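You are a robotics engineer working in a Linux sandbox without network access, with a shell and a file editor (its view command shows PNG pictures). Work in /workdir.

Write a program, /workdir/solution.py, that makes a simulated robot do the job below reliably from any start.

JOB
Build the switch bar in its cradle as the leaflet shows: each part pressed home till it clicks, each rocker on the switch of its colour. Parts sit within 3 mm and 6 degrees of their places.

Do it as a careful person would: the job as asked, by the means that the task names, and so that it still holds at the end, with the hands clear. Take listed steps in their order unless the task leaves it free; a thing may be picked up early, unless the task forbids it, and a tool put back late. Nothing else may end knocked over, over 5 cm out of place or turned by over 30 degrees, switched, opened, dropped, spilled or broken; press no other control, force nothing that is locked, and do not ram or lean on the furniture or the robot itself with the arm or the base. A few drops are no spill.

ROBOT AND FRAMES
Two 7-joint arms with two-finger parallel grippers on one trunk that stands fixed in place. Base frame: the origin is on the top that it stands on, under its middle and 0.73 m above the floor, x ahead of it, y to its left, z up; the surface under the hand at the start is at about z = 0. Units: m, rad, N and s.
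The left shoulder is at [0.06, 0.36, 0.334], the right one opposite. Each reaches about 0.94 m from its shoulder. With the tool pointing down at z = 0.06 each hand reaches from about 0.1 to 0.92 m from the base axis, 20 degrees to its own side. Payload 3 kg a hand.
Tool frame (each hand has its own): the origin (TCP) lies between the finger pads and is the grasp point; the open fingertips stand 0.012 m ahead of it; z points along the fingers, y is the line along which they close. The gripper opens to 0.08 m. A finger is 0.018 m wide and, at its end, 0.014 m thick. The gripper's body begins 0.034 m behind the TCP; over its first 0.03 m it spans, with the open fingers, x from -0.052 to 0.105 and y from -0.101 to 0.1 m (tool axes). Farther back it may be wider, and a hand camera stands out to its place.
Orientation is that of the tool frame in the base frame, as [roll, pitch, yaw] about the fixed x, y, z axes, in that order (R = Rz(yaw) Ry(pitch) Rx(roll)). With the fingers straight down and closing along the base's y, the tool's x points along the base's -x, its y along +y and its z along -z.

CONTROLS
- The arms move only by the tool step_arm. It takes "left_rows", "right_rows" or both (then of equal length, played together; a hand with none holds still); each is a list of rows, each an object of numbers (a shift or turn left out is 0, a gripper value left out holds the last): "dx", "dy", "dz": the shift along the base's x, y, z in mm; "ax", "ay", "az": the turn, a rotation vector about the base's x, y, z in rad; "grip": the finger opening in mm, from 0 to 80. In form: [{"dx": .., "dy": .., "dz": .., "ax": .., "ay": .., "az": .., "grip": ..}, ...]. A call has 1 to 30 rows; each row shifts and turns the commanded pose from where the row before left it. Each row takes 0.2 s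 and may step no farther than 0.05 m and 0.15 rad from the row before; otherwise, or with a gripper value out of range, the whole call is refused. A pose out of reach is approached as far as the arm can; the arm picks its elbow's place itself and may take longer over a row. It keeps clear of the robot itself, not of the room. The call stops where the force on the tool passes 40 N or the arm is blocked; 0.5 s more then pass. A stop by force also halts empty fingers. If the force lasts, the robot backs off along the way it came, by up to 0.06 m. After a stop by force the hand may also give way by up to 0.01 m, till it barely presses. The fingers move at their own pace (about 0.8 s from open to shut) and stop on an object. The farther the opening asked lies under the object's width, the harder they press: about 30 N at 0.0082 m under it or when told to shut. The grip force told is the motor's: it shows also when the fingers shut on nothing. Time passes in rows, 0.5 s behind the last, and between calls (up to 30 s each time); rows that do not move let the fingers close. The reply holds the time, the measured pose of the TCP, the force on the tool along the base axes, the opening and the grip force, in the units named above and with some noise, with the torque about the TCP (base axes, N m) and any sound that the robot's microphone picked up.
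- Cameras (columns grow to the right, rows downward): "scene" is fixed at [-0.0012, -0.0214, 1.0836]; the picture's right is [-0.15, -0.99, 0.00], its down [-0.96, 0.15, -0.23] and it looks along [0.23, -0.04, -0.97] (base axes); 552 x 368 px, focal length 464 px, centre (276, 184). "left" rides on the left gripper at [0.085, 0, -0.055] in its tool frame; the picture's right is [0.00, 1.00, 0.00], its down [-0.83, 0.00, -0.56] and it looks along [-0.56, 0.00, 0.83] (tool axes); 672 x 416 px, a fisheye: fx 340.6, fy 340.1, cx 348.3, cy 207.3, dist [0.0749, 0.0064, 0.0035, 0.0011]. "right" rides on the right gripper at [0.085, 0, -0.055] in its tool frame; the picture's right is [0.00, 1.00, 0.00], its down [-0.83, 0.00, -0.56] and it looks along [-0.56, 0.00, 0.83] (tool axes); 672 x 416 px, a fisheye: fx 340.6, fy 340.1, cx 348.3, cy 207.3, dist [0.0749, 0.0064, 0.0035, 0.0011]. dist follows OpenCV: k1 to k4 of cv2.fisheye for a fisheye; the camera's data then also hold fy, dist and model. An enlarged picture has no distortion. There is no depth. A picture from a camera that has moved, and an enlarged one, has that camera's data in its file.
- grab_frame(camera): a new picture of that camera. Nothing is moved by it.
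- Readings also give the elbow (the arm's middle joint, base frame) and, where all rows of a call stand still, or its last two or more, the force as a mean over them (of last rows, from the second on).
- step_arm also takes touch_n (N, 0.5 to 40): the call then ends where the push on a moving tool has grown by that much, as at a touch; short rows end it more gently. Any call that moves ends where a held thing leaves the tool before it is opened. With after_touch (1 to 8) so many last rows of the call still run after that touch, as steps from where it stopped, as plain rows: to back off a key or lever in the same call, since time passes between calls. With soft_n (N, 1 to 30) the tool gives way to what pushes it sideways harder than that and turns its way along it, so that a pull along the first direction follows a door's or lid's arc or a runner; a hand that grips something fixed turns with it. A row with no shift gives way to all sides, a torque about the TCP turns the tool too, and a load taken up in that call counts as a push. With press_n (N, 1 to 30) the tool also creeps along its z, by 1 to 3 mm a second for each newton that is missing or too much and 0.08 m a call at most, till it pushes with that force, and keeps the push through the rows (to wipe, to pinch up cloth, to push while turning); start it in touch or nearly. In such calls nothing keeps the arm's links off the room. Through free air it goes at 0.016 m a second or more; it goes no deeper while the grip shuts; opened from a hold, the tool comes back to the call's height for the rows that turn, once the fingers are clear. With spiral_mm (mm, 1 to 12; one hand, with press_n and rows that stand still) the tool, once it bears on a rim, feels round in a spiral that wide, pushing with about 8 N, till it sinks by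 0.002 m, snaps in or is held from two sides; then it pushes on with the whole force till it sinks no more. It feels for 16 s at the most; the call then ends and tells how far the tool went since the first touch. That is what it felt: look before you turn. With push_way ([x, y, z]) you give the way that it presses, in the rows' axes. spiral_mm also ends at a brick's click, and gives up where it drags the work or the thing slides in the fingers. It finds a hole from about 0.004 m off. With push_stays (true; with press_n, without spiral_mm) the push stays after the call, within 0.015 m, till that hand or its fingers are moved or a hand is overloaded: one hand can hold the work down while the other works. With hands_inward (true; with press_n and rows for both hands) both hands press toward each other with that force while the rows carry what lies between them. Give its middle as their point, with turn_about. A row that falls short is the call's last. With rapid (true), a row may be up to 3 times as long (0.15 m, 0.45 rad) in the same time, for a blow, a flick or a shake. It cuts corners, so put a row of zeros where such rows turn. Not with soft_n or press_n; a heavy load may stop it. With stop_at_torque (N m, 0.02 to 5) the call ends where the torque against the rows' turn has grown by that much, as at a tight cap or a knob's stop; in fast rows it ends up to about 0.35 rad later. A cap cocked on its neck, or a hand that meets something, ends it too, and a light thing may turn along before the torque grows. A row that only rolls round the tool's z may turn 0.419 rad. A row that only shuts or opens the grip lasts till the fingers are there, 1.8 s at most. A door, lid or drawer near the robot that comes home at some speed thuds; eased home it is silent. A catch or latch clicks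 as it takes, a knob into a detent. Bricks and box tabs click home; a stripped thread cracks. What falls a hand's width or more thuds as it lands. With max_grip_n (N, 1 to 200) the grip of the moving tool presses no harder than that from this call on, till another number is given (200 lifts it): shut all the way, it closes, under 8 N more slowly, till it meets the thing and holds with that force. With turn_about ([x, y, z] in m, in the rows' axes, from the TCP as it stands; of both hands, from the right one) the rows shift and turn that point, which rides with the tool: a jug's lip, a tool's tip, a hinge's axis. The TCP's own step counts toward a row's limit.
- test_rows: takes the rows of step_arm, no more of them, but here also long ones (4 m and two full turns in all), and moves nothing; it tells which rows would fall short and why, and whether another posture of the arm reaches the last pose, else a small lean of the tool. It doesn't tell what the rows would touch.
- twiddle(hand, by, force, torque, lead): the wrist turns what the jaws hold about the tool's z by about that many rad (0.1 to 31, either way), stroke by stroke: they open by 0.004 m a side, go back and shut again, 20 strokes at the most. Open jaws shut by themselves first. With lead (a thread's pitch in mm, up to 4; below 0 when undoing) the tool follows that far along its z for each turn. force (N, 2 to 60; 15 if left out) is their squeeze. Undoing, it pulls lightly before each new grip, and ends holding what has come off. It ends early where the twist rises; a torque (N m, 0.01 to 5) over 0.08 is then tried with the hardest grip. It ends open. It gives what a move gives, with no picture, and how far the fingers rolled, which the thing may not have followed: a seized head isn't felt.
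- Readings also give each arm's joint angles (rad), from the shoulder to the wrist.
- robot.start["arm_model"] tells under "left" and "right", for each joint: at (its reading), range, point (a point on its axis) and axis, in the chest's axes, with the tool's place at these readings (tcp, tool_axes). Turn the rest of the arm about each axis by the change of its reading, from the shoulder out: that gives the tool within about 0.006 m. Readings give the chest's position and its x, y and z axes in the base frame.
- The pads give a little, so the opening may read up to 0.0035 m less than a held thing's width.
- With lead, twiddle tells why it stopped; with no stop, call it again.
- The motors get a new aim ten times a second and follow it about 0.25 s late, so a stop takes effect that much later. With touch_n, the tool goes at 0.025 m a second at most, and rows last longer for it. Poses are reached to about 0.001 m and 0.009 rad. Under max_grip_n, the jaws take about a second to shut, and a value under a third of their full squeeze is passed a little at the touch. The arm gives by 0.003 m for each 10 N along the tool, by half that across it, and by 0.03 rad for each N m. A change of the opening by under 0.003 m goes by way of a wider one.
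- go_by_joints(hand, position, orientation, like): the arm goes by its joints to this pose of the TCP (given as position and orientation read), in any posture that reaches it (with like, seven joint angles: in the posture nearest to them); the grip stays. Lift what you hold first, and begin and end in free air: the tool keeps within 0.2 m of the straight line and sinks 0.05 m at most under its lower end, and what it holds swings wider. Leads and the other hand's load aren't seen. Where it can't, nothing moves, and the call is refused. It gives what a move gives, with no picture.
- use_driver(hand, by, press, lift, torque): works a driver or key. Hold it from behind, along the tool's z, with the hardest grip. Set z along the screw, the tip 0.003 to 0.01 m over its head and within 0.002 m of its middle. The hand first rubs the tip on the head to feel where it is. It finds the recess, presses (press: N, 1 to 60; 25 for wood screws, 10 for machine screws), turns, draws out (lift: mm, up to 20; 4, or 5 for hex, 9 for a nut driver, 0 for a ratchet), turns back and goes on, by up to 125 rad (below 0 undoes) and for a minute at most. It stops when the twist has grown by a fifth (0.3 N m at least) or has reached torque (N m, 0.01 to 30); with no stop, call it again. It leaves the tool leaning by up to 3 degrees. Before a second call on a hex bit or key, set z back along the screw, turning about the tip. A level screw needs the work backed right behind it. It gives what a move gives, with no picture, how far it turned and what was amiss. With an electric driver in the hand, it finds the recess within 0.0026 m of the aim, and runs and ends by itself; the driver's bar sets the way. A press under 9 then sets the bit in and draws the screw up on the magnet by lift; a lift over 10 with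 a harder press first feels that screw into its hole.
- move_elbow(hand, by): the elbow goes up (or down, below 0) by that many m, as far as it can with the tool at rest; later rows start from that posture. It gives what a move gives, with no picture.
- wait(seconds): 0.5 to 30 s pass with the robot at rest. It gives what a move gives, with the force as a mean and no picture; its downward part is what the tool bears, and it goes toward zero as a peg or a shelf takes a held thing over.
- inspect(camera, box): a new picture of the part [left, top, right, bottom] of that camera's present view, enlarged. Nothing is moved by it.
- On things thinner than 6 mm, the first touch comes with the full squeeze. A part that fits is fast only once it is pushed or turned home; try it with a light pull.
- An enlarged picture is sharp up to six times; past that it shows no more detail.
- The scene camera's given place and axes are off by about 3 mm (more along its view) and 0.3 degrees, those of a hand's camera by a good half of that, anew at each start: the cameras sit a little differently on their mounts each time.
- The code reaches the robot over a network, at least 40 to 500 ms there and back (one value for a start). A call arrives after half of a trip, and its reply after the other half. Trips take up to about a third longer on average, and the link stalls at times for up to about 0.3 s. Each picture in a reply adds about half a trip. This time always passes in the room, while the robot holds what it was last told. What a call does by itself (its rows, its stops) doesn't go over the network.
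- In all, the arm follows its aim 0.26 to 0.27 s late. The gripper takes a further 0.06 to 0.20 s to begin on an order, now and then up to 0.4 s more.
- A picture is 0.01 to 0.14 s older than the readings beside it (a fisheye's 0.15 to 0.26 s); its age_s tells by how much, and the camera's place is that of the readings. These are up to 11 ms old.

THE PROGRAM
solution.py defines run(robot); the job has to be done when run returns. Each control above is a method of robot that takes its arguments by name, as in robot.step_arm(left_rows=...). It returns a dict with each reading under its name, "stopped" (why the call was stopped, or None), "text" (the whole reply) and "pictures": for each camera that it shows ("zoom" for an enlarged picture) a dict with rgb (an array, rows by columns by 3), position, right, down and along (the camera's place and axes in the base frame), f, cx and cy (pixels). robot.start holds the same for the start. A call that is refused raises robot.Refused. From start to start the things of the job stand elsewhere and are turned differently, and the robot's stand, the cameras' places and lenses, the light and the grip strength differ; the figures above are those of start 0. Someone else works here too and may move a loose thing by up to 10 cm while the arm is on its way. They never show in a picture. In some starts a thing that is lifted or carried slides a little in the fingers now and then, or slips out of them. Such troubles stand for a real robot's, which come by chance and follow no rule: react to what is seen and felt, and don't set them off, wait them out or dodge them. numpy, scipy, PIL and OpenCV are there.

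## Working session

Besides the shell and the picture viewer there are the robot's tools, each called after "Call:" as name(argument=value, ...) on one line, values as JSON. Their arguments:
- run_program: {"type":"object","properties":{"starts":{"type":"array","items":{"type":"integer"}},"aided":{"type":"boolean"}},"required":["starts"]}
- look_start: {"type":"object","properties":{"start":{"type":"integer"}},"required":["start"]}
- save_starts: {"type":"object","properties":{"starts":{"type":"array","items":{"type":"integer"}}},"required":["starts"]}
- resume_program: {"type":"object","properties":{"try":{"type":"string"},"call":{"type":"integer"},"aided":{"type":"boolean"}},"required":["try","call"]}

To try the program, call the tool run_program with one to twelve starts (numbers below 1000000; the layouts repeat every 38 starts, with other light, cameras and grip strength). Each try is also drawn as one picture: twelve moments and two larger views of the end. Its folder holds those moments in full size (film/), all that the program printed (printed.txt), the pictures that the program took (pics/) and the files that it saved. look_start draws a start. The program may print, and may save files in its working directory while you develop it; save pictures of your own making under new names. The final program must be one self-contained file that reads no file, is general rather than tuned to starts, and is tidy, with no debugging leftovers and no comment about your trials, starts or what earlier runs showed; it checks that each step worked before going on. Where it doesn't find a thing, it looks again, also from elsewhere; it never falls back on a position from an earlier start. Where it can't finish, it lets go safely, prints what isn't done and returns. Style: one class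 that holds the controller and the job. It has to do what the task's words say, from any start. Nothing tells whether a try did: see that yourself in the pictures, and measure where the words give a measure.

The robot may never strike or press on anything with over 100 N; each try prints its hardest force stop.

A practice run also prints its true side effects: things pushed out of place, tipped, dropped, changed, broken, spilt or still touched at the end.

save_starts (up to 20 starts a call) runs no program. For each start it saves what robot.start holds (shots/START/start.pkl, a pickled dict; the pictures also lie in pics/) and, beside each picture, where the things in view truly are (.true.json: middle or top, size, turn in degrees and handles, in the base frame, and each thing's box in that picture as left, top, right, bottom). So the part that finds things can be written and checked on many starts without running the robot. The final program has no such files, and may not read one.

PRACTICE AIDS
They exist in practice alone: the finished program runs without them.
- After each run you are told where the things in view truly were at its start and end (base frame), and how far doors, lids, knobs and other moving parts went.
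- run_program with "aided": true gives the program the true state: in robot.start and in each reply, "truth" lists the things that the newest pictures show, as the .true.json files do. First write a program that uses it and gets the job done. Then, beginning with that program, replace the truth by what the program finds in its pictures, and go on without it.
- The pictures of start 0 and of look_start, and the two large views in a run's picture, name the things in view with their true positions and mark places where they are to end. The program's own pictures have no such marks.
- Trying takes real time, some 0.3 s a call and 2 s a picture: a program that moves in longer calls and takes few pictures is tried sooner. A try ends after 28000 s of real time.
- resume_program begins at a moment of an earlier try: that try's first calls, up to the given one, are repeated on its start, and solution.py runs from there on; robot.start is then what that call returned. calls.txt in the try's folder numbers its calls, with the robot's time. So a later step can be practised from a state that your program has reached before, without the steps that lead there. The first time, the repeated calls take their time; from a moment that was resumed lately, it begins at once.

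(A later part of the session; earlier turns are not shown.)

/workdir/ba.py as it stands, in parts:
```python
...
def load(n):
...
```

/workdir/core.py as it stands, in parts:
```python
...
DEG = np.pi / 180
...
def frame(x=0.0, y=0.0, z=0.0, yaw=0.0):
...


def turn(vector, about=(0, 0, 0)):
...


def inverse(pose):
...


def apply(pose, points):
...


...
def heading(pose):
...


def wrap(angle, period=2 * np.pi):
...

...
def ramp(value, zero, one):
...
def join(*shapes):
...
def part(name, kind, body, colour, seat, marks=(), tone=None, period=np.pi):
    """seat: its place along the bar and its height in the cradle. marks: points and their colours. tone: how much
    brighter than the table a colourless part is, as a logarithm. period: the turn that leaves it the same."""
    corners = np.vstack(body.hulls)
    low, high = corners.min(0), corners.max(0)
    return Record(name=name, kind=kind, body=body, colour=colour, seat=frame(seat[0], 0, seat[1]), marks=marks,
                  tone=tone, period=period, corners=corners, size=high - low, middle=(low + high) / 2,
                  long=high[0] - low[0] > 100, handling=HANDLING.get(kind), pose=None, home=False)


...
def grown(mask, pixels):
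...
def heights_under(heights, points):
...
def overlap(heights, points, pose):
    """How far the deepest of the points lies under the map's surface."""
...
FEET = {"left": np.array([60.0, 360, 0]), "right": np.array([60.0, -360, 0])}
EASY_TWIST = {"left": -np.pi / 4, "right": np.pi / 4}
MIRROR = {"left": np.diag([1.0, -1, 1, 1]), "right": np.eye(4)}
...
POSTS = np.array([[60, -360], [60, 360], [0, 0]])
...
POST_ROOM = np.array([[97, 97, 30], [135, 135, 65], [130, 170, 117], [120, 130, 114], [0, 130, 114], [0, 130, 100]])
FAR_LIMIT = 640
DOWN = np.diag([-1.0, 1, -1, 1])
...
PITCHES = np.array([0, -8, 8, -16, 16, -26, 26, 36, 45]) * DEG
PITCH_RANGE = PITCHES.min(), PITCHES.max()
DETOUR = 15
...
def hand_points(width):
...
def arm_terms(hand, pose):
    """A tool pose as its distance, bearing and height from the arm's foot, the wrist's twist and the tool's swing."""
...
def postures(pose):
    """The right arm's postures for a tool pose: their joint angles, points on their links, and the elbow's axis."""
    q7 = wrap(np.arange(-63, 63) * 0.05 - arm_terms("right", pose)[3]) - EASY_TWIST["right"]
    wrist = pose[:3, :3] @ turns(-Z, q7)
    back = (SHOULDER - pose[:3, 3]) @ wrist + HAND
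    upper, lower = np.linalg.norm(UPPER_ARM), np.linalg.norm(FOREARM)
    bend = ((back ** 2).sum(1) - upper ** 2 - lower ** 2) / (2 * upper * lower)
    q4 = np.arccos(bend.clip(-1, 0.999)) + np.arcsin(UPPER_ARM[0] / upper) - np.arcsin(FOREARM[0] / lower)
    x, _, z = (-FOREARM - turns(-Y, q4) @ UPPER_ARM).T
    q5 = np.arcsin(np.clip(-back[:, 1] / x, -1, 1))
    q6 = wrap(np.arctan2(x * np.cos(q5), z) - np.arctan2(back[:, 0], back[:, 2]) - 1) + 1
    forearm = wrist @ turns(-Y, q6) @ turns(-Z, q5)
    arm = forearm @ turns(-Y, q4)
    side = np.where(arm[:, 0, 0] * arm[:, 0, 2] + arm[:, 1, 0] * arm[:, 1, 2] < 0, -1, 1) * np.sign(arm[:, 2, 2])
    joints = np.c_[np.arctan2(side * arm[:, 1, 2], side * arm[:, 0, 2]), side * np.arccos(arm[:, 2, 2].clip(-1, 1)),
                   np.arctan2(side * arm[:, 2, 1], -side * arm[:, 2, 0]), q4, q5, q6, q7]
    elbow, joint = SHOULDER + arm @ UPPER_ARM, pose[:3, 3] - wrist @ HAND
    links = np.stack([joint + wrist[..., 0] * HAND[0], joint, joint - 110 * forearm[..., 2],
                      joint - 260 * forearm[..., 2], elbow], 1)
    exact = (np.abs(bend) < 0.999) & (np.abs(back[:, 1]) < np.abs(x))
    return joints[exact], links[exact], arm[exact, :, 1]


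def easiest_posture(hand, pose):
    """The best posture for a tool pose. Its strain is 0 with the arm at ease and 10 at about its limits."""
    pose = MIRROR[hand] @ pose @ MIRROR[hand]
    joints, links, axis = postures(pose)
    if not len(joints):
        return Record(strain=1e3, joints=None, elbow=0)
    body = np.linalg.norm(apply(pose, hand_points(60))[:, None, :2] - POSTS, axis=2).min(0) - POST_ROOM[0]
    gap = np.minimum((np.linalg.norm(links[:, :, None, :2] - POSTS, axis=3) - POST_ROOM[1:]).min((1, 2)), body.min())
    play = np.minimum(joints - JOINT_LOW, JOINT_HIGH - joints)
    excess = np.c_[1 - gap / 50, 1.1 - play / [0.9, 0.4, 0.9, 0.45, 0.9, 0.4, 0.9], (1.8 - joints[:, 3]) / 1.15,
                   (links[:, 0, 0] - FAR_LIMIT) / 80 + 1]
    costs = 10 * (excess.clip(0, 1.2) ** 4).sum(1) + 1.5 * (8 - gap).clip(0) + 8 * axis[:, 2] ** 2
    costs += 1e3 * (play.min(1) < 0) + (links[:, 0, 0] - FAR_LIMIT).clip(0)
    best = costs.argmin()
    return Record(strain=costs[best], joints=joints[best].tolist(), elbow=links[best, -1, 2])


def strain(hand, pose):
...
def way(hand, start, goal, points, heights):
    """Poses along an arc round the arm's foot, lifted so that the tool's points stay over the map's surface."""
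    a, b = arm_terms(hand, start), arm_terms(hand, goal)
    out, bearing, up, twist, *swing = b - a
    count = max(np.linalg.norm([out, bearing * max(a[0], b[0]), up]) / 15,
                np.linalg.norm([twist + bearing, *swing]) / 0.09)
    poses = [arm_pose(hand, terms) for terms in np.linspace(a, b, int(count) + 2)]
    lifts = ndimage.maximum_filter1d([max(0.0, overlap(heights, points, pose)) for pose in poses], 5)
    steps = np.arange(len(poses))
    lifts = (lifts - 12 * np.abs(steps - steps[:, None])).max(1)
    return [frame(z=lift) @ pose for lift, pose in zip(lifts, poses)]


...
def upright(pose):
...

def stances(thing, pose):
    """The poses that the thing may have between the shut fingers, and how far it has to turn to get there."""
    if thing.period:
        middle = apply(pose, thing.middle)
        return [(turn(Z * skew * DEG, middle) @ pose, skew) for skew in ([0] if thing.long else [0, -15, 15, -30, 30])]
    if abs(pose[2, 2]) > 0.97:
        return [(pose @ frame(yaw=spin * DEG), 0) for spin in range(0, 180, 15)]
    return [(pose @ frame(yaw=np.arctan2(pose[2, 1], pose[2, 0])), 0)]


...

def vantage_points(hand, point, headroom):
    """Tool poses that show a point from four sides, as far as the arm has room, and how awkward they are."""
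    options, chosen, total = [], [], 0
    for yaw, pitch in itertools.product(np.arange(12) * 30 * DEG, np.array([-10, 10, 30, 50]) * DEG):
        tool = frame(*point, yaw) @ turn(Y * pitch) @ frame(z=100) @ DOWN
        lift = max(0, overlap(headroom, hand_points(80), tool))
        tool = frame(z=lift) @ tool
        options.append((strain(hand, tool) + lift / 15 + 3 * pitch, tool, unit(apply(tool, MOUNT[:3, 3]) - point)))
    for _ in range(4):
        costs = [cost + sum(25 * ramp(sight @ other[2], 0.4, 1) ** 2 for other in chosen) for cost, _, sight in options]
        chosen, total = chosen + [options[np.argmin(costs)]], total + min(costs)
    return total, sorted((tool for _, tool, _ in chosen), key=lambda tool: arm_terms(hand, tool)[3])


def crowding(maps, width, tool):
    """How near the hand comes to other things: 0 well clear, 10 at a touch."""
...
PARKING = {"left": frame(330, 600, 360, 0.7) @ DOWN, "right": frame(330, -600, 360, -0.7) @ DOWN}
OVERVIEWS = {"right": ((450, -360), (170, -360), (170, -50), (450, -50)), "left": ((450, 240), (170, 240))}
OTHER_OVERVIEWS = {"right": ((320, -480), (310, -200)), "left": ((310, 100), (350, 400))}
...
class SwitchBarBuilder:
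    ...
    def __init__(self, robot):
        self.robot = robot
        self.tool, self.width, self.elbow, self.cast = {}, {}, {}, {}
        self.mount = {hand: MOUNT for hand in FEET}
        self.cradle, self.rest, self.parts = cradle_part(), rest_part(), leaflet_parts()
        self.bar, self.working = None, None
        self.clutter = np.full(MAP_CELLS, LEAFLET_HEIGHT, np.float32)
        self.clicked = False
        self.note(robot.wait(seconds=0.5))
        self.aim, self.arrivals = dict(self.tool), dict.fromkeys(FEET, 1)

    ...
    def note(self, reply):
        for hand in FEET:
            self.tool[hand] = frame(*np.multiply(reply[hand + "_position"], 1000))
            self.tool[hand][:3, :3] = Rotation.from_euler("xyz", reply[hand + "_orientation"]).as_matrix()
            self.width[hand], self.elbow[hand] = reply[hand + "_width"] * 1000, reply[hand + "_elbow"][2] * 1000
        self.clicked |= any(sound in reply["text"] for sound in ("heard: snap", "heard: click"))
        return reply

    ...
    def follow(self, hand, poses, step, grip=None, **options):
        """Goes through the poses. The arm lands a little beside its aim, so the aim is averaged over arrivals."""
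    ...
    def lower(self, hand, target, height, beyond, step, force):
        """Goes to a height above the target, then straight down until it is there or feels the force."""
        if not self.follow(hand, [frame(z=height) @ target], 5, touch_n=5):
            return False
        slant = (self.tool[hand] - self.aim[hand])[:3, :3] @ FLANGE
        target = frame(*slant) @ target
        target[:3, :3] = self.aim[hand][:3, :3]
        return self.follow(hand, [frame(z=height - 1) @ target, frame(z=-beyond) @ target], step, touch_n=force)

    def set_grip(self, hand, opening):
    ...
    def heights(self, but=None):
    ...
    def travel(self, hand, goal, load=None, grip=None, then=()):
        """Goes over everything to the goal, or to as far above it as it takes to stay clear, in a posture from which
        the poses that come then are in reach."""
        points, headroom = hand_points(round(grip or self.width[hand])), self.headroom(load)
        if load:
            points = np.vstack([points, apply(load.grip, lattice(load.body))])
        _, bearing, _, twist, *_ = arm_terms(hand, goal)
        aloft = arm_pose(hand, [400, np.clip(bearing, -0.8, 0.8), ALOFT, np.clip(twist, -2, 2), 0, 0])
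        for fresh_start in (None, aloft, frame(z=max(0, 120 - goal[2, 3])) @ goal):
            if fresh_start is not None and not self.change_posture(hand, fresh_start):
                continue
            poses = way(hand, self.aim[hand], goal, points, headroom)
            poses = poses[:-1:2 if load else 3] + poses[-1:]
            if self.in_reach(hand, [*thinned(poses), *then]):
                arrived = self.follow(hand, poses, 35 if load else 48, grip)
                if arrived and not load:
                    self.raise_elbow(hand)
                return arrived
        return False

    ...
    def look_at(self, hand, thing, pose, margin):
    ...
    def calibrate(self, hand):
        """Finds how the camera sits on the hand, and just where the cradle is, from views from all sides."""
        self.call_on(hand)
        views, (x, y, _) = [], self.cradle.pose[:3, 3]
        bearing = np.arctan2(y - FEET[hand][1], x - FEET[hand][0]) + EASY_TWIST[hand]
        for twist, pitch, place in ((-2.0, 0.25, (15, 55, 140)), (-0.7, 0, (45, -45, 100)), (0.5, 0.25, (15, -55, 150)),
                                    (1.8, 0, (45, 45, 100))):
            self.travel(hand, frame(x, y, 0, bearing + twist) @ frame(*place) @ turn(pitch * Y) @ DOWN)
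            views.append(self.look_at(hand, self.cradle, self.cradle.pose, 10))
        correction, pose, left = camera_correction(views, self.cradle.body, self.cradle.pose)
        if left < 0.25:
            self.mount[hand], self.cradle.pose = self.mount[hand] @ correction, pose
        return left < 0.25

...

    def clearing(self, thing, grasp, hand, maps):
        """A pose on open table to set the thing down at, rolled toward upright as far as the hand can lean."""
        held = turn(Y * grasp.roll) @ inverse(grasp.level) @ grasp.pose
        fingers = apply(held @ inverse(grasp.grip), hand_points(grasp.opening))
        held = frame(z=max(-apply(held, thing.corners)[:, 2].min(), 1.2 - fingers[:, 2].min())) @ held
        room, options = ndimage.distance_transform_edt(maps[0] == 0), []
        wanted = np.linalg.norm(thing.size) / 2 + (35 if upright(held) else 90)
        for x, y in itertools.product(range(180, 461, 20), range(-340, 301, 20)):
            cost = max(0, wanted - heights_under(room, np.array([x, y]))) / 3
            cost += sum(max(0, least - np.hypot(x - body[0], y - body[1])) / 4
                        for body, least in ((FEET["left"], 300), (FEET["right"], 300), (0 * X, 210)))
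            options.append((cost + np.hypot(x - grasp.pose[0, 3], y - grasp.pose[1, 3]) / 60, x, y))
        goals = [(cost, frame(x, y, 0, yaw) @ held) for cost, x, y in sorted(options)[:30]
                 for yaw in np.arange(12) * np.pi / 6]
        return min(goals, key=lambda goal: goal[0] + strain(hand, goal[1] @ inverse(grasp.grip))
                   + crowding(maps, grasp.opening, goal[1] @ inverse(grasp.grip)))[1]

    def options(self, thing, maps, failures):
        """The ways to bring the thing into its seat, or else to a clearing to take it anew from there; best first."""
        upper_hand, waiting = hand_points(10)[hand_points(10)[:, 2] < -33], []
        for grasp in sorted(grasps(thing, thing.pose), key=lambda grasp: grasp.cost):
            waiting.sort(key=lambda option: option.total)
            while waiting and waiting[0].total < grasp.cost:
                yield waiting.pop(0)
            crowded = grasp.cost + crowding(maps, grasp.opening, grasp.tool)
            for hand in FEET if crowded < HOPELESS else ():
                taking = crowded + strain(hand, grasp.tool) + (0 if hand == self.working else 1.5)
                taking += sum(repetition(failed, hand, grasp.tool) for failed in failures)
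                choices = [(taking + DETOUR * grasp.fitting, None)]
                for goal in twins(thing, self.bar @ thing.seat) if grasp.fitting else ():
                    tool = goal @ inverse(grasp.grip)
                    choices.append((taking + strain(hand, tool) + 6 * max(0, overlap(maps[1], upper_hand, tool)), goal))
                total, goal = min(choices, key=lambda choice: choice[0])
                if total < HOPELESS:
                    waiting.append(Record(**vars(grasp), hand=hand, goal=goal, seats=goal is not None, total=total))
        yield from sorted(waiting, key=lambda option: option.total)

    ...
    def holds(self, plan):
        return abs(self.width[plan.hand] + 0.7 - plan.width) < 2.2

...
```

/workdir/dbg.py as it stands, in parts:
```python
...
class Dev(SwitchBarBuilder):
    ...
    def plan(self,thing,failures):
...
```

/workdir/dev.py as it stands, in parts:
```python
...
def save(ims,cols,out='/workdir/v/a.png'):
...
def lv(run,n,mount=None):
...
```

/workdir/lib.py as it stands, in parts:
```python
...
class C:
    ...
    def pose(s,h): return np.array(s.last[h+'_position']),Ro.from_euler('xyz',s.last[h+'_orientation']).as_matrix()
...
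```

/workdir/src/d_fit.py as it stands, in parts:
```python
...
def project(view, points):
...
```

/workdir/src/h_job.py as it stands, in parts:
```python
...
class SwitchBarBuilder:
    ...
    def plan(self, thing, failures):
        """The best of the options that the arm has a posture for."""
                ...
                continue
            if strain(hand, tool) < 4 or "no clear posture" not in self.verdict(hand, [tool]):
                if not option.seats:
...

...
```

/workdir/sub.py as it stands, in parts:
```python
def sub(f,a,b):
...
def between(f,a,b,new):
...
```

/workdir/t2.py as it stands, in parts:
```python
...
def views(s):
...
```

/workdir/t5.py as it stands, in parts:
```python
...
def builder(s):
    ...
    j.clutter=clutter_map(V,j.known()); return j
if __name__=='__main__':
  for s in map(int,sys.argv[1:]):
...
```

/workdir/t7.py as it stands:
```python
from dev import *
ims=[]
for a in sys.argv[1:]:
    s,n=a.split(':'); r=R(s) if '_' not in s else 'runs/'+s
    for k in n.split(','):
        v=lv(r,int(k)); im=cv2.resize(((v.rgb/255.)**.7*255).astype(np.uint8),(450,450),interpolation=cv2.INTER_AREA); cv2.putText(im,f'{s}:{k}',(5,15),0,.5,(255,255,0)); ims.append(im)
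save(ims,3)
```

```bash
cd /workdir; f(){ tr -s ' ' | cut -c1-${1:-200}; }; grep -v "\['stops so far: [0-9]*\(, the hardest at 40 N\)*'\]" runs/031_start36/log.txt > v/l36; grep -A14 -B5 "^   ! 717.6" v/l36 | f 170; echo; sed -n '/^   ! 657.0/,$p' v/l19 | grep -v "elbow\|reach" | f 150 | head -40; grep -A3 -B3 badgrip v/l19 | f 150; python t7.py 19:80,81,83,99,100,$(grep -B1 badgrip v/l19 | grep -o ' v[0-9]*' | tr -d ' v')
```

```text
 ## EVENT nothome
 find v66 True [200.3 -79.8 59.6] [200.9 -80.7 0. 0. 0. 0. ]
 truth {'name': 'orange lens', 'centre': [0.2, -0.08, 0.007], 'size': [0.016, 0.016, 0.014], 'yaw': 65.0, 'tilt': 0, 'foot_top_z': [0.0, 0.014]}
 plan t=700.1 right seats=True cost 1 strain 1 pitch 0 roll 0 w16 open 28 at [200.9 -80.7 0. ] tests 0 cpu 2
 hover v67 True [0.7 0.7 0. 0. 0. 0. ]
 ! 717.6 ['stops so far: 2, the hardest at 40 N', 'stopped in row 12 (right hand): the force on the tool passed its limit at 40 N (the readings are from after the stop); 
 take True w 14.9 [ 0. -1.1 -0.1 0.1 -0. -0. ]
 grip v68 [ 0. 0.2 0.1 -0.1 0. 0. ] bias [ 0.1 0. -0.1 0. -0. 0. ] agree 0.99
 slid v69 [-0.7 -0. 0.3 -0. 1.6 0. ] w 14.9
 {'touch_n': 5} 3 True [ 0.7 -0.7 16. -0.1 -0. -0.1] F [0.2, 0.0, 0.0] 
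 {'touch_n': 7} 20 False [-0.4 0.8 -4.4 -0.1 -0. -0.1] F [0.1, 0.8, 1.1] 
 {'press_n': 13} 4 True [-0.5 0.9 -4.7 -0.1 -0.1 -0.1] F [-1.8, -4.7, 13.3] 
 slid v70 [ 0.3 -0. -0.3 -0. -0.2 0. ] w 14.9
 {'touch_n': 5} 3 True [ 0.2 -0.1 14.3 -0.1 0.2 -0.1] F [-0.3, -0.1, 0.2] 
 {'touch_n': 7} 20 False [-0.2 0.5 -3.9 -0.1 0.2 -0.1] F [-0.4, 0.0, 0.7] 
 {'press_n': 13} 4 True [-0.3 0.5 -4.2 -0.1 0.1 -0.1] F [-1.2, -5.0, 11.6] 
 slid v71 [ 0.1 -0. -0.1 -0. 0.1 0. ] w 14.9
 {'touch_n': 5} 3 True [-0. -0.5 13.4 0.4 0.3 0.4] F [-0.2, -0.6, 0.3] 
 {'touch_n': 7} 20 False [-0.2 -0.7 -3.8 0.3 0.3 0.4] F [0.0, 0.5, 0.7] 
 {'press_n': 13} 4 True [-0.4 -0.7 -4.1 0.1 0.3 0.5] F [-2.8, -1.9, 12.1] 

 ! 657.0 ['stops so far: 4', "stopped in row 2 (left hand): the arm was blocked (arm near the robot's body); the commanded pose is now the measured on
 ## EVENT JOINTS?
 q [1.278, 0.569, 0.297, 2.325, 0.075, -0.164, -0.412]
 find v79 True [ 47.8 -223.1 60.2] [ 292.8 -229.6 0. 0. 0. 0. ]
 truth {'name': 'cream dimmer knob', 'centre': [0.047, -0.229, 0.008], 'size': [0.02, 0.02, 0.015], 'yaw': -174.0, 'tilt': 0, 'foot_top_z': [0.0, 0.01
 plan t=687.9 left seats=True cost 7 strain 0 pitch 8 roll 0 w20 open 32 at [ 292.8 -229.6 0. ] tests 1 cpu 4
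 hover v80 False [0. 0. 0. 0. 0. 0.]
 ## EVENT gone
 find v81 True [ 292.8 -229.6 0. ] [ 262.4 -209.3 0. 0. 0. 0. ]
 plan t=716.2 left seats=True cost 26 strain 0 pitch 16 roll 0 w20 open 32 at [ 262.4 -209.3 0. ] tests 1 cpu 3
 hover v82 False [-0. 0. 0. 0. 0. 0.]
 ## EVENT gone
 find v83 True [ 262.4 -209.3 0. ] [ 326.7 -208.3 0. 0. 0. 0. ]
 plan t=734.8 right seats=False cost 27 strain 0 pitch 45 roll 0 w20 open 32 at [ 326.7 -208.3 0. ] tests 0 cpu 5
 ## EVENT reloc
 hover v84 False [0. 0. 0. 0. 0. 0.]
 ## EVENT gone
 find v85 True [ 326.7 -208.3 0. ] [ 264.6 -208.1 0. 0. 0. 0. ]
 plan t=754.0 left seats=True cost 41 strain 0 pitch 8 roll 0 w20 open 32 at [ 264.6 -208.1 0. ] tests 1 cpu 2
 hover v86 False [0. 0. 0. 0. 0. 0.]
 ## EVENT gone
 find v87 True [ 264.6 -208.1 0. ] [ 290. -228.7 0. 0. 0. 0. ]
 plan t=781.8 left seats=True cost 40 strain 0 pitch 0 roll 0 w20 open 32 at [ 290. -228.7 0. ] tests 1 cpu 4
 hover v88 False [0. 0. 0. 0. 0. 0.]
 ## EVENT gone
 find v89 True [ 290. -228.7 0. ] [ 300.5 -230.1 0. 0. 0. 0. ]
 plan t=811.2 left seats=True cost 35 strain 0 pitch 16 roll 0 w20 open 26 at [ 300.5 -230.1 0. ] tests 1 cpu 5
 hover v90 True [4.6 7.8 0. 0. 0. 0. ]
 plan t=819.0 left seats=True cost 32 strain 0 pitch 16 roll 0 w20 open 32 at [ 291.4 -230. 0. ] tests 0 cpu 4
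 hover v91 True [ 0.8 1.3 0. 0. 0. -0. ]
 take False w 32.6 [ 14.2 1. -46.7 0.3 -0.1 0.2]
 ## EVENT miss
 plan t=832.6 left seats=True cost 13 strain 0 pitch 8 roll 0 w20 open 32 at [ 292.8 -230.4 0. ] tests 0 cpu 4
 hover v92 False [0. 0. 0. 0. 0. 0.]
 ## EVENT gone
 find v93 True [ 292.8 -230.4 0. ] [ 263.8 -209.5 0. 0. 0. 0. ]
 plan t=859.1 left seats=True cost 41 strain 0 pitch 8 roll 0 w20 open 32 at [ 263.8 -209.5 0. ] tests 1 cpu 4
 hover v94 False [0. 0. 0. 0. 0. 0.]
 ## EVENT gone
 find v95 True [ 263.8 -209.5 0. ] [ 290. -229. 0. 0. 0. 0.]
 hover v62 True [-0.4 -0.1 0. 0. 0. 0. ]
 take True w 15.0 [ 0.4 0.3 1. 0. -0.2 0. ]
 grip v63 [-0.5 0.1 -1. -0. 0.2 -0. ] bias [-0.1 0. -0. -0. -0. -0. ] agree 0.13
 ## EVENT badgrip
 find v64 True [ 237.8 -135.5 0. ] [ 237.3 -135.8 0. 0. 0. 0. ]
 truth {'name': 'orange lens', 'centre': [0.238, -0.136, 0.007], 'size': [0.016, 0.016, 0.014], 'yaw': 95.0, 'tilt': 0, 'foot_top_z': [0.0, 0.014]}
 plan t=493.1 right seats=True cost 11 strain 1 pitch 0 roll 0 w16 open 28 at [ 237.3 -135.8 0. ] tests 0 cpu 3
```

View /workdir/v/a.png

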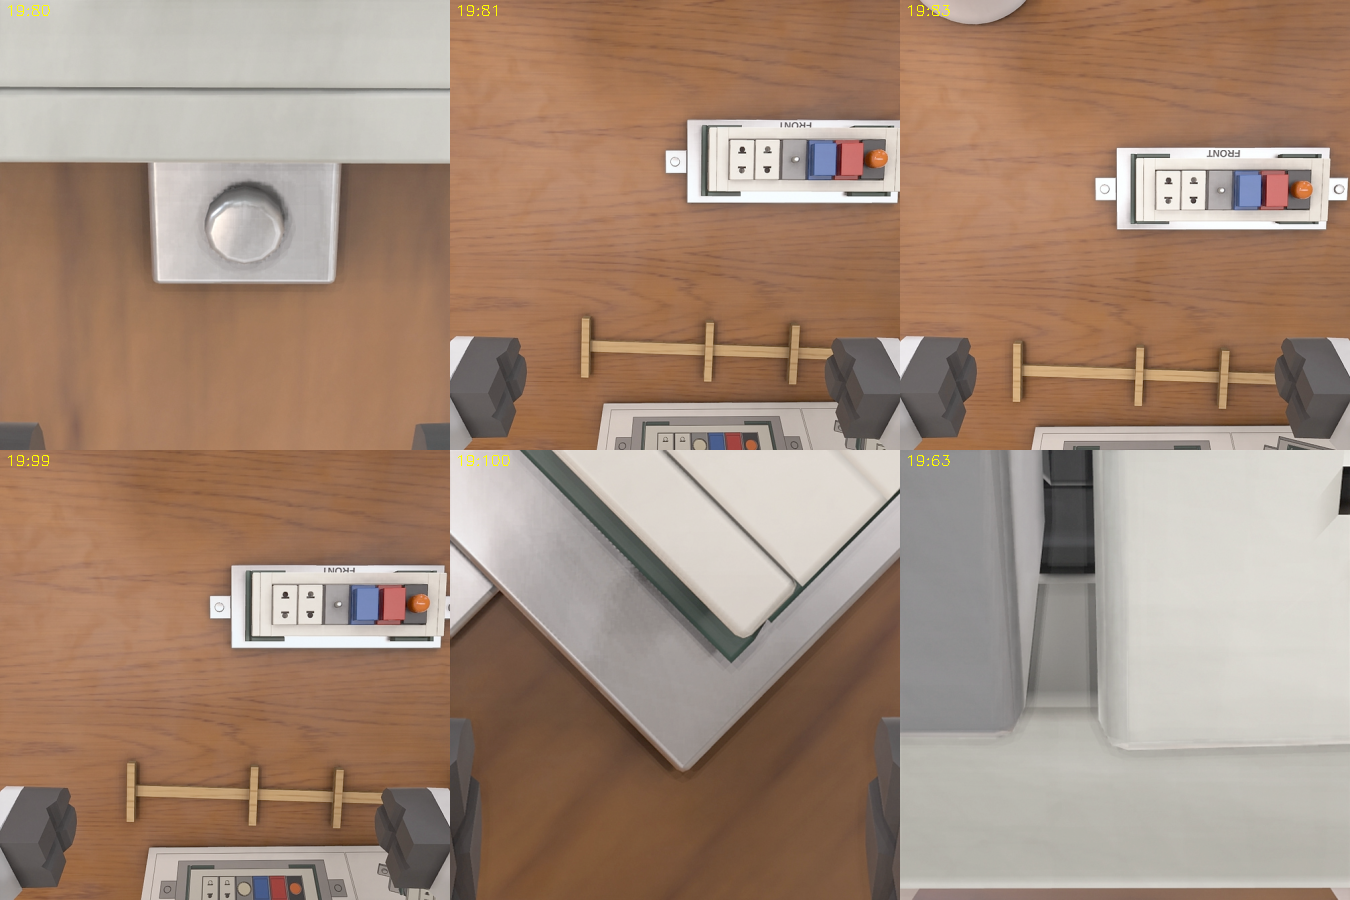

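```bash
cd /workdir; export OMP_NUM_THREADS=1 OPENBLAS_NUM_THREADS=1; cat > ed4.py <<'E'
from sub import *
sub('g','''    q7 = wrap(np.arange(-63, 63) * 0.05 - arm_terms("right", pose)[3]) - EASY_TWIST["right"]
''','''    q7 = np.tile(wrap(np.arange(-52, 53) * 0.06 - arm_terms("right", pose)[3]) - EASY_TWIST["right"], 2)
''')
sub('g','''    q5 = np.arcsin(np.clip(-back[:, 1] / x, -1, 1))
''','''    sine = np.clip(-back[:, 1] / x, -1, 1)
    q5 = np.arctan2(sine, np.sqrt(1 - sine ** 2) * np.repeat([1, -1], len(sine) // 2))
''')
sub('g','''    costs += 1e3 * (play.min(1) < 0) + (links[:, 0, 0] - FAR_LIMIT).clip(0)
''','''    costs += 1e3 * (play.min(1) < 0) + (links[:, 0, 0] - FAR_LIMIT).clip(0) + 4 * ramp(abs(joints[:, 4]), 1.2, 2.2)
''')
sub('g','1.5 * (8 - gap).clip(0)','1.5 * (12 - gap).clip(0)')
sub('g','''    lifts = ndimage.maximum_filter1d([max(0.0, overlap(heights, points, pose)) for pose in poses], 5)
''','''    farthest = np.array([apply(pose, points)[:, 0].max() for pose in poses])
    excess = (farthest - max(FAR_LIMIT, farthest[0], farthest[-1])).clip(0)
    poses = [frame(-back) @ pose for back, pose in zip(excess, poses)]
    lifts = ndimage.maximum_filter1d([max(0.0, overlap(heights, points, pose)) for pose in poses], 5)
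''')
between('g','def stances(','def vantage_points','''def pinches(thing):
    """Where the fingers can take the thing: the point between them, the axis that they close along, the width there,
    and whether it can go into the bar so held."""
    middle, (length, width, _) = thing.handling.grip * Z, thing.size
    if thing.kind == "grid":
        return [(middle, Y, 3.6, True)][:0] + [(middle, X, 3.6, True)]
    found = [(middle, Y, width, True)]
    if thing.kind in ("box", "strip", "module"):
        found += [(middle + s * 0.38 * length * X, Y, width, False) for s in (-1, 1)]
    if thing.period and not thing.long:
        found += [(middle + s * 0.35 * width * Y, X, length, False) for s in ((0, -1, 1) if width > 30 else (0,))]
    if thing.kind == "box":
        found += [(np.array([x, y, 21]), Y, 3, False) for x in (-50, 0, 50) for y in (-26.5, 26.5)]
    return found


def stances(thing, pose, pinch):
    """The poses that the thing may have between the shut fingers, and how far it has to turn to get there."""
    if thing.period:
        skews = np.array([0] if thing.long else [0, -15, 15, -30, 30]) * DEG
        return [(turn(Z * skew, apply(pose, pinch)) @ pose, skew) for skew in skews]
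    if abs(pose[2, 2]) > 0.97:
        return [(pose @ frame(yaw=spin * DEG), 0) for spin in range(0, 180, 15)]
    return [(pose @ frame(yaw=np.arctan2(pose[2, 1], pose[2, 0])), 0)]


def grasps(thing, pose):
    """The ways to take the thing where it lies. A fitting grasp is one that can also put it into the bar. The roll is
    how the hand has to turn it so that it ends nearer to upright when it is set down."""
    floor = pose[2, 3] + thing.handling.tips if upright(pose) else apply(pose, thing.corners)[:, 2].min() + 1.4
    leans = [(0, 0)] + [(s * a * DEG, -s * b) for s in (-1, 1) for a, b in ((7, 0), (9, 7)) if thing.kind == "plate"]
    rooms = (3,) if thing.kind == "grid" else (6, 3)
    for pinch, axis, width, fitting in pinches(thing):
        for (lying, skew), side in itertools.product(stances(thing, pose, pinch), (-1, 1)):
            closing, middle = side * lying[:3, :3] @ axis, apply(lying, pinch)
            if abs(closing[2]) > 0.55:
                continue
            level = frame(*middle, np.arctan2(-closing[0], closing[1]))
            tipped = np.arctan2(lying[:3, 2] @ level[:3, 0], lying[2, 2])
            pitches = [np.clip(tipped, *PITCH_RANGE)] if thing.long else PITCHES
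            span = width / np.cos(skew) + 18 * np.tan(abs(skew))
            for pitch, (lean, aside), room in itertools.product(pitches, leans, rooms):
                dip = 12.3 * np.cos(pitch) + 9 * abs(np.sin(pitch))
                tool = level @ turn(X * lean) @ turn(Y * pitch) @ DOWN
                tool = tool @ frame(z=min(0, (middle[2] - floor - dip) / np.cos(pitch)))
                roll = righting_roll(tipped, pitch)
                direct = fitting and upright(pose) and not skew and abs(pitch - tipped) < 20 * DEG
                cost = ((pitch - tipped * upright(pose)) / DEG / 16) ** 2 * (1 if upright(pose) else 0.2)
                cost += (abs(lean) + abs(skew)) / DEG / 5 + abs(aside) / 5 + (6 - room) / 2 + 5 * any(pinch[:2])
                cost += 0 if direct else DETOUR if roll is not None else 3 * DETOUR
                yield Record(pose=lying, level=level, tool=frame(*level[:3, 1] * aside) @ tool, pitch=pitch, width=width,
                             grip=inverse(tool) @ lying, opening=round(min(80, span + 2 * (room + abs(aside)))),
                             roll=roll or 0.0, fitting=direct, cost=cost)


def righting_roll(tipped, pitch):
    """The roll that brings a tipped thing upright, or an overturned one onto its side; None if it is too far."""
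    wanted = -tipped if abs(tipped) < 2.1 else -np.sign(pitch or 1) * (abs(tipped) - np.pi / 2)
    roll = np.clip(pitch + wanted, *PITCH_RANGE) - pitch
    return roll if abs(wanted - roll) < 0.38 else None


''')
sub('g','[(middle, Y, 3.6, True)][:0] + ','')
sub('h','self.tool, self.width, self.elbow, self.cast = {}, {}, {}, {}','self.tool, self.width, self.joints, self.elbow, self.cast = {}, {}, {}, {}, {}')
sub('h','''reply[hand + "_elbow"][2] * 1000
''','''reply[hand + "_elbow"][2] * 1000
            self.joints[hand] = reply[hand + "_joint angles"]
''')
sub('h','''        for fresh_start in (None, aloft, frame(z=max(0, 120 - goal[2, 3])) @ goal):
''','''        starts = [None, aloft, frame(z=max(0, 120 - goal[2, 3])) @ goal]
        wound_up = abs(self.joints[hand][2]) > 1.7 or abs(self.joints[hand][4]) > 1.9
        if wound_up and not load and np.linalg.norm((goal - self.aim[hand])[:3, 3]) > 60:
            starts[:2] = aloft, None
        for fresh_start in starts:
''')
between('h','OVERVIEWS = ','HOVER','''OVERVIEWS = {"right": ((410, -360), (170, -360), (130, -80), (410, -50)), "left": ((410, 240), (150, 200))}
OTHER_OVERVIEWS = {"right": ((320, -500), (290, -210)), "left": ((290, 80), (340, 400))}
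''')
between('h','''        for twist, pitch, place in ((-2.0''','''            views.append(self.look_at(hand, self.cradle''','''        for twist, side, leaning in ((-2.0, 55, True), (-0.7, -45, False), (0.5, -55, True), (1.8, 45, False)):
            poses = [frame(x, y, 0, bearing + twist + extra) @ frame(45 - 30 * lean, aside, 100 + 45 * lean)
                     @ turn(0.25 * lean * Y) @ DOWN
                     for extra in (0, -0.3, 0.3) for lean in (leaning, not leaning) for aside in (side, -side)]
            self.travel(hand, min(poses, key=lambda pose: max(2, strain(hand, pose))))
''')
sub('h','''        return self.follow(hand, [frame(z=height - 1) @ target, frame(z=-beyond) @ target], step, touch_n=force)
''','''        heights = [height - 1, -beyond] if beyond else [height - 1, 4, 2.5, 1.5, 0.7, 0]
        return self.follow(hand, [frame(z=z) @ target for z in heights], step, touch_n=force)
''')
between('h','    def clearing(','    def options','''    def clearing(self, thing, grasp, hand, maps):
        """A pose on open table to set the thing down at and take it well from, rolled toward upright."""
        held = turn(Y * grasp.roll) @ inverse(grasp.level) @ grasp.pose
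        fingers = apply(held @ inverse(grasp.grip), hand_points(grasp.opening))
        sink = min(apply(held, thing.corners)[:, 2].min(), fingers[:, 2].min() - 1.2)
        held = frame(*-apply(held, thing.middle)[:2], -sink) @ held
        room, places = ndimage.distance_transform_edt(maps[0] == 0), []
        wanted = np.linalg.norm(thing.size) / 2 + (45 if upright(held) else 90)
        for x, y in itertools.product(range(170, 471, 30), range(-330, 301, 30)):
            cost = max(0, wanted - heights_under(room, np.array([x, y]))) / 2
            places.append((cost + np.hypot(x - grasp.pose[0, 3], y - grasp.pose[1, 3]) / 80, x, y))
        next_grasps = [other for other in grasps(thing, frame()) if other.cost == 0][:2]
        best = np.inf, None
        for (cost, x, y), yaw in itertools.product(sorted(places)[:40], np.arange(12) * np.pi / 6):
            if cost + 1 > best[0]:
                break
            goal = frame(x, y, 0, yaw) @ held
            tool, flat = goal @ inverse(grasp.grip), frame(x, y, 0, heading(goal))
            cost += strain(hand, tool) + crowding(maps, grasp.opening, tool)
            if cost < best[0]:
                cost += min(crowding(maps, other.opening, flat @ other.tool) + strain(side, flat @ other.tool)
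                            for other in next_grasps for side in FEET)
            best = min(best, (cost, goal), key=lambda choice: choice[0])
        return best[1]

''')
sub('h','''choices = [(taking + DETOUR * grasp.fitting, None)]''','''choices = [(taking + DETOUR * (grasp.fitting + thing.moves / 2), None)]''')
sub('c','pose=None, home=False)','pose=None, home=False, moves=0)')
sub('h','''        return abs(self.width[plan.hand] + 0.7 - plan.width) < 2.2''','''        return abs(self.width[plan.hand] + 0.7 - plan.width) < min(2.2, plan.width / 2)''')
E
python ed4.py; (python t5.py 42 50 52 56 57 > v/o1 &  python t5.py 51 71 73 74 > v/o2; wait); cat v/o1 v/o2; python t14.py | head -11
```

```text
4 21s red strip 126,-218 24Rl s2 g21 p-16
12 22s red strip 88,-206 25Rl s1 g22 p-16 | dimmer 119,66 17Rr s0 g15 p0 | red rocker 172,-213 17Rl s0 g15 p-8
14 18s face plate 490,-219 17Dl s0 g3 p0 | blue rocker 190,-368 31Rl s9 g21 p-26
18 22s red strip 171,-307 78Rl s50 g26 p-8 | blue strip 228,-489 14Dr s9 g0 p0 | red rocker 391,-268 17Rl s0 g15 p0
19 27s blue switch 583,156 26Rl s0 g23 p0 | knob 50,-227 26Rl s7 g18 p-26
13 26s first outlet 164,295 28Rr s4 g23 p-26
33 15s back box 101,-180 24Rl s3 g20 p0 | blue strip 350,8 19Rr s0 g16 p-16
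35 24s pilot 169,277 26Rr s3 g21 p-16 | second outlet 236,59 21Rr s0 g18 p0
36 46s pilot 71,239 62Rr s32 g29 p-26 | dimmer 153,287 47Rr s17 g29 p-26 | second outlet 541,245 17Rl s0 g15 p-8 | blue rocker 73,35 20Rr s3 g16 p-16
0.0053595770375561465
6053Traceback (most recent call last):
  File "/workdir/t14.py", line 5, in <module>
    print(max(np.abs(fk(r.h,q)[-1]-r.P).max() for r,(s,q) in zip(rows,S) if q is not None))
          ~~~^^^^^^^^^^^^^^^^^^^^^^^^^^^^^^^^^^^^^^^^^^^^^^^^^^^^^^^^^^^^^^^^^^^^^^^^^^^^^
  File "/workdir/t14.py", line 5, in <genexpr>
    print(max(np.abs(fk(r.h,q)[-1]-r.P).max() for r,(s,q) in zip(rows,S) if q is not None))
                                                    ^^^^^
TypeError: cannot unpack non-iterable types.SimpleNamespace object
```

```bash
cd /workdir; export OMP_NUM_THREADS=1 OPENBLAS_NUM_THREADS=1; cat > t15.py <<'E'
from t5 import *
def detail(hand,pose):
    q=easiest_posture(hand,pose); pose=MIRROR[hand]@pose@MIRROR[hand]; J,L,A=postures(pose)
    if q.joints is None: return 'none'
    i=np.abs(J-q.joints).sum(1).argmin(); body=np.linalg.norm(apply(pose,hand_points(60))[:,None,:2]-POSTS,axis=2).min(0)-POST_ROOM[0]
    g=np.vstack([body,np.linalg.norm(L[i][:,None,:2]-POSTS,axis=2)-POST_ROOM[1:]]); k=np.unravel_index(g.argmin(),g.shape)
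    return f'{q.strain:.0f} q{np.array(q.joints).round(1)} gap {g.min():.0f}@{k[0]},{k[1]} body {body.min():.0f} swiv {A[i,2]:.2f}'
for a in sys.argv[1:]:
    s,n=a.split(':'); j=builder(int(s)+38); t=j.parts[int(n)]; H=j.heights(t); maps=[grown(H,m) for m in (1,3,8)]; c={'left':0,'right':0}; print(s,t.name,t.pose[:2,3])
    for o in j.options(t,maps,[]):
        c[o.hand]+=1
        if c[o.hand]<=2: print('  ',o.hand,'%.0f'%o.total,'g%.0f'%o.cost,'p%.0f'%(o.pitch/DEG),o.tool[:2,3].round(),detail(o.hand,o.tool))
        if min(c.values())>=2: break
E
(python t15.py 19:14 18:1 > v/o1 &  python t15.py 36:4 36:7 > v/o2; wait); cat v/o1 v/o2; sed -n '/== red strip/,/take/p' runs/031_start18/log.txt | tail -7 | tr -s ' ' | cut -c1-200
```

```text
19 knob [  49.69 -227.18]
   left 26 g18 p-26 [  50. -222.] 7 q[ 1.1  0.7  0.4  2.  -1.9  0.1  1.6] gap 13@0,1 body 13 swiv 0.24
   left 28 g19 p-26 [  50. -222.] 7 q[ 1.1  0.7  0.4  2.  -1.9  0.1  1.6] gap 13@0,1 body 13 swiv 0.24
   right 39 g18 p-26 [  50. -222.] 20 q[-0.   0.6  1.1  3.  -1.3  0.8 -2.3] gap 13@0,0 body 13 swiv 0.51
   right 40 g19 p-26 [  50. -222.] 20 q[-0.   0.6  1.1  3.  -1.3  0.8 -2.3] gap 13@0,0 body 13 swiv 0.51
18 red strip [ 170.88 -307.14]
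   left 57 g27 p-16 [ 177. -281.] 28 q[ 1.4  0.8 -0.   1.9  0.6  0.4 -1.4] gap -0@0,1 body -0 swiv -0.01
   left 58 g28 p-16 [ 177. -281.] 28 q[ 1.4  0.8 -0.   1.9  0.6  0.4 -1.4] gap -0@0,1 body -0 swiv -0.01
   right 63 g27 p-16 [ 177. -281.] 35 q[ 0.5  0.5  0.5  2.8  2.4 -0.3  0.8] gap -0@0,0 body -0 swiv 0.19
   right 65 g28 p-16 [ 177. -281.] 35 q[ 0.5  0.5  0.5  2.8  2.4 -0.3  0.8] gap -0@0,0 body -0 swiv 0.19
36 pilot [ 71.34 238.87]
   right 62 g29 p-26 [ 60. 226.] 32 q[ 1.1  0.7  0.4  2.1 -1.7  0.3  1.8] gap 1@0,1 body 1 swiv 0.25
   right 63 g30 p-26 [ 60. 226.] 32 q[ 1.1  0.7  0.4  2.1 -1.7  0.3  1.8] gap 1@0,1 body 1 swiv 0.25
   left 75 g27 p-16 [ 77. 230.] 46 q[ 1.8  0.4 -0.6  2.9 -2.3 -0.3 -1. ] gap -4@0,0 body -4 swiv -0.24
   left 76 g34 p45 [ 79. 223.] 40 q[ 0.2  0.5  0.9  2.9 -0.7  0.9  0.5] gap -3@0,0 body -3 swiv 0.40
36 dimmer [152.94 286.62]
   right 47 g29 p-26 [170. 286.] 17 q[ 1.4  0.8 -0.   1.8  0.8  0.7 -2. ] gap 5@0,1 body 5 swiv -0.04
   right 49 g30 p-26 [170. 286.] 17 q[ 1.4  0.8 -0.   1.8  0.8  0.7 -2. ] gap 5@0,1 body 5 swiv -0.04
   left 59 g29 p-26 [170. 286.] 29 q[ 0.9  0.6 -0.5  2.7 -2.5 -0.5 -0.7] gap 5@0,0 body 5 swiv -0.29
   left 61 g30 p-26 [170. 286.] 29 q[ 0.9  0.6 -0.5  2.7 -2.5 -0.5 -0.7] gap 5@0,0 body 5 swiv -0.29
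 test left 1 70 [ 173.6 -308.7 19.7] (row 1: the arm would meet the robot's body; short by 0.402 | NO
 test left 1 79 [ 172.5 -303.2 19.7] (row 1: the arm would meet the robot's body; short by 0.341 | NO
 test left 1 24 [ 181.7 -286.1 19.7] (row 1: the arm would meet the robot's body; short by 0.727 | alt
 plan t=181.9 left seats=False cost 97 strain 24 pitch -26 roll 0 w9 open 26 at [ 171.7 -307.8 0. ] tests 29 cpu 7
 ## EVENT reloc
 hover v19 True [ 0.8 0.9 0. 0. 0. -0.3]
 take True w 8.3 [-0.8 -0.5 -1.4 -0.3 0.1 0.1]
```

```bash
cd /workdir; export OMP_NUM_THREADS=1 OPENBLAS_NUM_THREADS=1; sed -i 's/if strain(hand, tool) < 4 or/if strain(hand, tool) < 12 or/' src/h_job.py; cat > t16.py <<'E'
from dev import *
def drops():
    D=[]
    for r in sorted(glob.glob('runs/029_*')):
        for name,tr,o,ns,pt in pickle.load(open(r+'/drops.pkl','rb')): D.append(Record(run=r,name=name,tr=tr,o=o,ns=ns,pt=pt,c=np.array(tr['centre'])*1000,i=len(D)))
    return D
if __name__=='__main__':
    D=drops()
    if len(sys.argv)==1:
        import collections
        for n in sorted({d.name for d in D}): print(n,' '.join(f"{d.i}:{d.tr['tilt']}/z{d.c[2]:.0f}/n{len(d.ns)}" for d in D if d.name==n))
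    else:
        ims=[]
        for i in sys.argv[1:]:
            d=D[int(i)]
            for k in range(4):
                if k<len(d.ns):
                    v=lv(d.run,d.ns[k]); im=cv2.resize(((v.rgb/255.)**.7*255).astype(np.uint8),(195,195),interpolation=cv2.INTER_AREA); cv2.putText(im,f"{i} {d.tr['tilt']}",(5,15),0,.5,(255,255,0))
                else: im=np.zeros((195,195,3),np.uint8)
                ims.append(im)
        save(ims,8)
E
python t16.py
```

```text
back box 12:10/z27/n4 70:7/z18/n3
blue rocker 9:90/z10/n4 18:180/z6/n4 30:180/z6/n3 37:180/z9/n4 55:163/z10/n4 61:162/z11/n4 80:180/z6/n4 92:180/z6/n4
blue strip 1:90/z5/n4 21:67/z9/n4 32:0/z16/n4 38:90/z5/n4 57:0/z8/n4 78:90/z5/n4 94:90/z5/n4
blue switch 5:90/z19/n4 16:90/z11/n0 33:75/z17/n4 42:90/z11/n0 53:90/z11/n4 69:67/z18/n1 77:90/z16/n4 87:90/z11/n4
dimmer 20:141/z12/n4 29:90/z11/n4 64:61/z26/n4 86:90/z11/n4
face plate 13:18/z32/n4 24:24/z25/n4 35:18/z39/n4 47:3/z30/n0 60:29/z23/n4 72:30/z26/n2 81:0/z31/n4 96:10/z30/n3
first outlet 10:90/z24/n4 14:90/z11/n4 45:90/z11/n0 49:0/z19/n4 67:90/z15/n2 79:0/z19/n4 83:180/z11/n4
grid 11:24/z21/n4 23:3/z30/n4 36:31/z22/n4 59:5/z29/n4 71:37/z18/n3 82:4/z40/n4 95:13/z10/n4
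knob 0:0/z16/n4 19:90/z10/n4 26:180/z16/n4 50:0/z8/n4 65:180/z8/n4 74:71/z16/n4 91:90/z10/n4
lens 3:0/z15/n4 25:140/z8/n4 39:96/z8/n4 48:0/z7/n4 73:90/z8/n4 88:0/z7/n4
pilot 6:90/z11/n4 15:0/z14/n0 31:0/z14/n4 40:0/z14/n0 56:0/z14/n3 68:110/z17/n1 84:90/z11/n4
red rocker 8:163/z10/n4 22:20/z11/n4 28:180/z6/n4 44:180/z6/n1 54:180/z6/n4 62:180/z6/n4 93:0/z6/n4
red strip 2:90/z5/n4 34:7/z30/n2 41:0/z16/n0 51:90/z5/n4 66:90/z5/n4 76:90/z5/n4 90:0/z8/n0
red switch 7:151/z12/n4 17:130/z19/n4 27:90/z14/n4 46:90/z11/n0 58:0/z13/n4 63:0/z13/n4 89:0/z13/n0
second outlet 4:90/z11/n4 43:87/z19/n0 52:180/z11/n4 75:0/z19/n4 85:180/z11/n4
```

```bash
cd /workdir; export OMP_NUM_THREADS=1 OPENBLAS_NUM_THREADS=1; python t16.py 18 93 65 50 83 52 1 66 20 7 25 91
```

```text
(no output)
```

View /workdir/v/a.png

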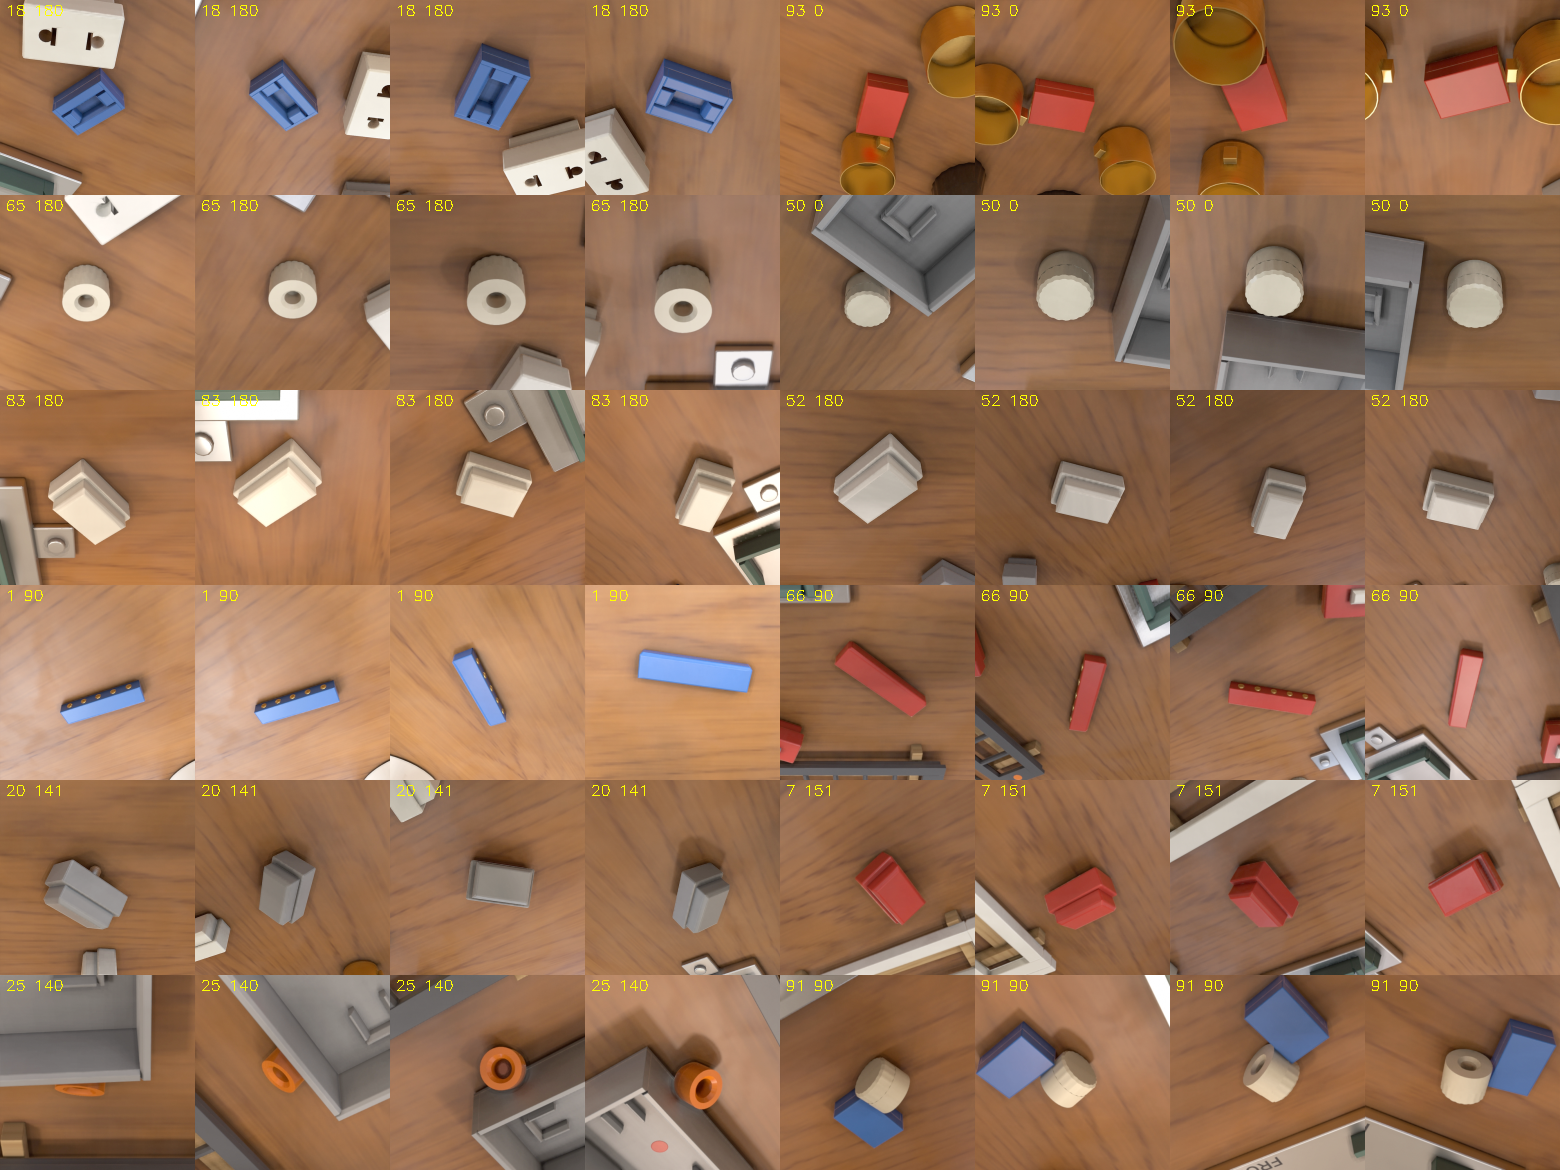

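```bash
cd /workdir; export OMP_NUM_THREADS=1 OPENBLAS_NUM_THREADS=1; cat > t17.py <<'E'
from t16 import *
D=drops(); ims=[]
for i,z in ((18,11),(54,11),(65,15)):
    d=D[i]
    for n in d.ns:
        v=lv(d.run,n); g=np.arange(-18,18,.1); P=np.stack(np.meshgrid(g,g,[0.]),-1)[:,:,0]; P=apply(frame(*d.c[:2],z,d.tr['yaw']*DEG),P)
        im=cv2.remap(((v.rgb/255.)**.7*255).astype(np.uint8),project(v,P).astype(np.float32),None,cv2.INTER_CUBIC)
        for k in range(30,360,50): im[k,::6]=255; im[::6,k]=255
        ims.append(im)
save(ims,4)
E
python t17.py
```

```text
(no output)
```

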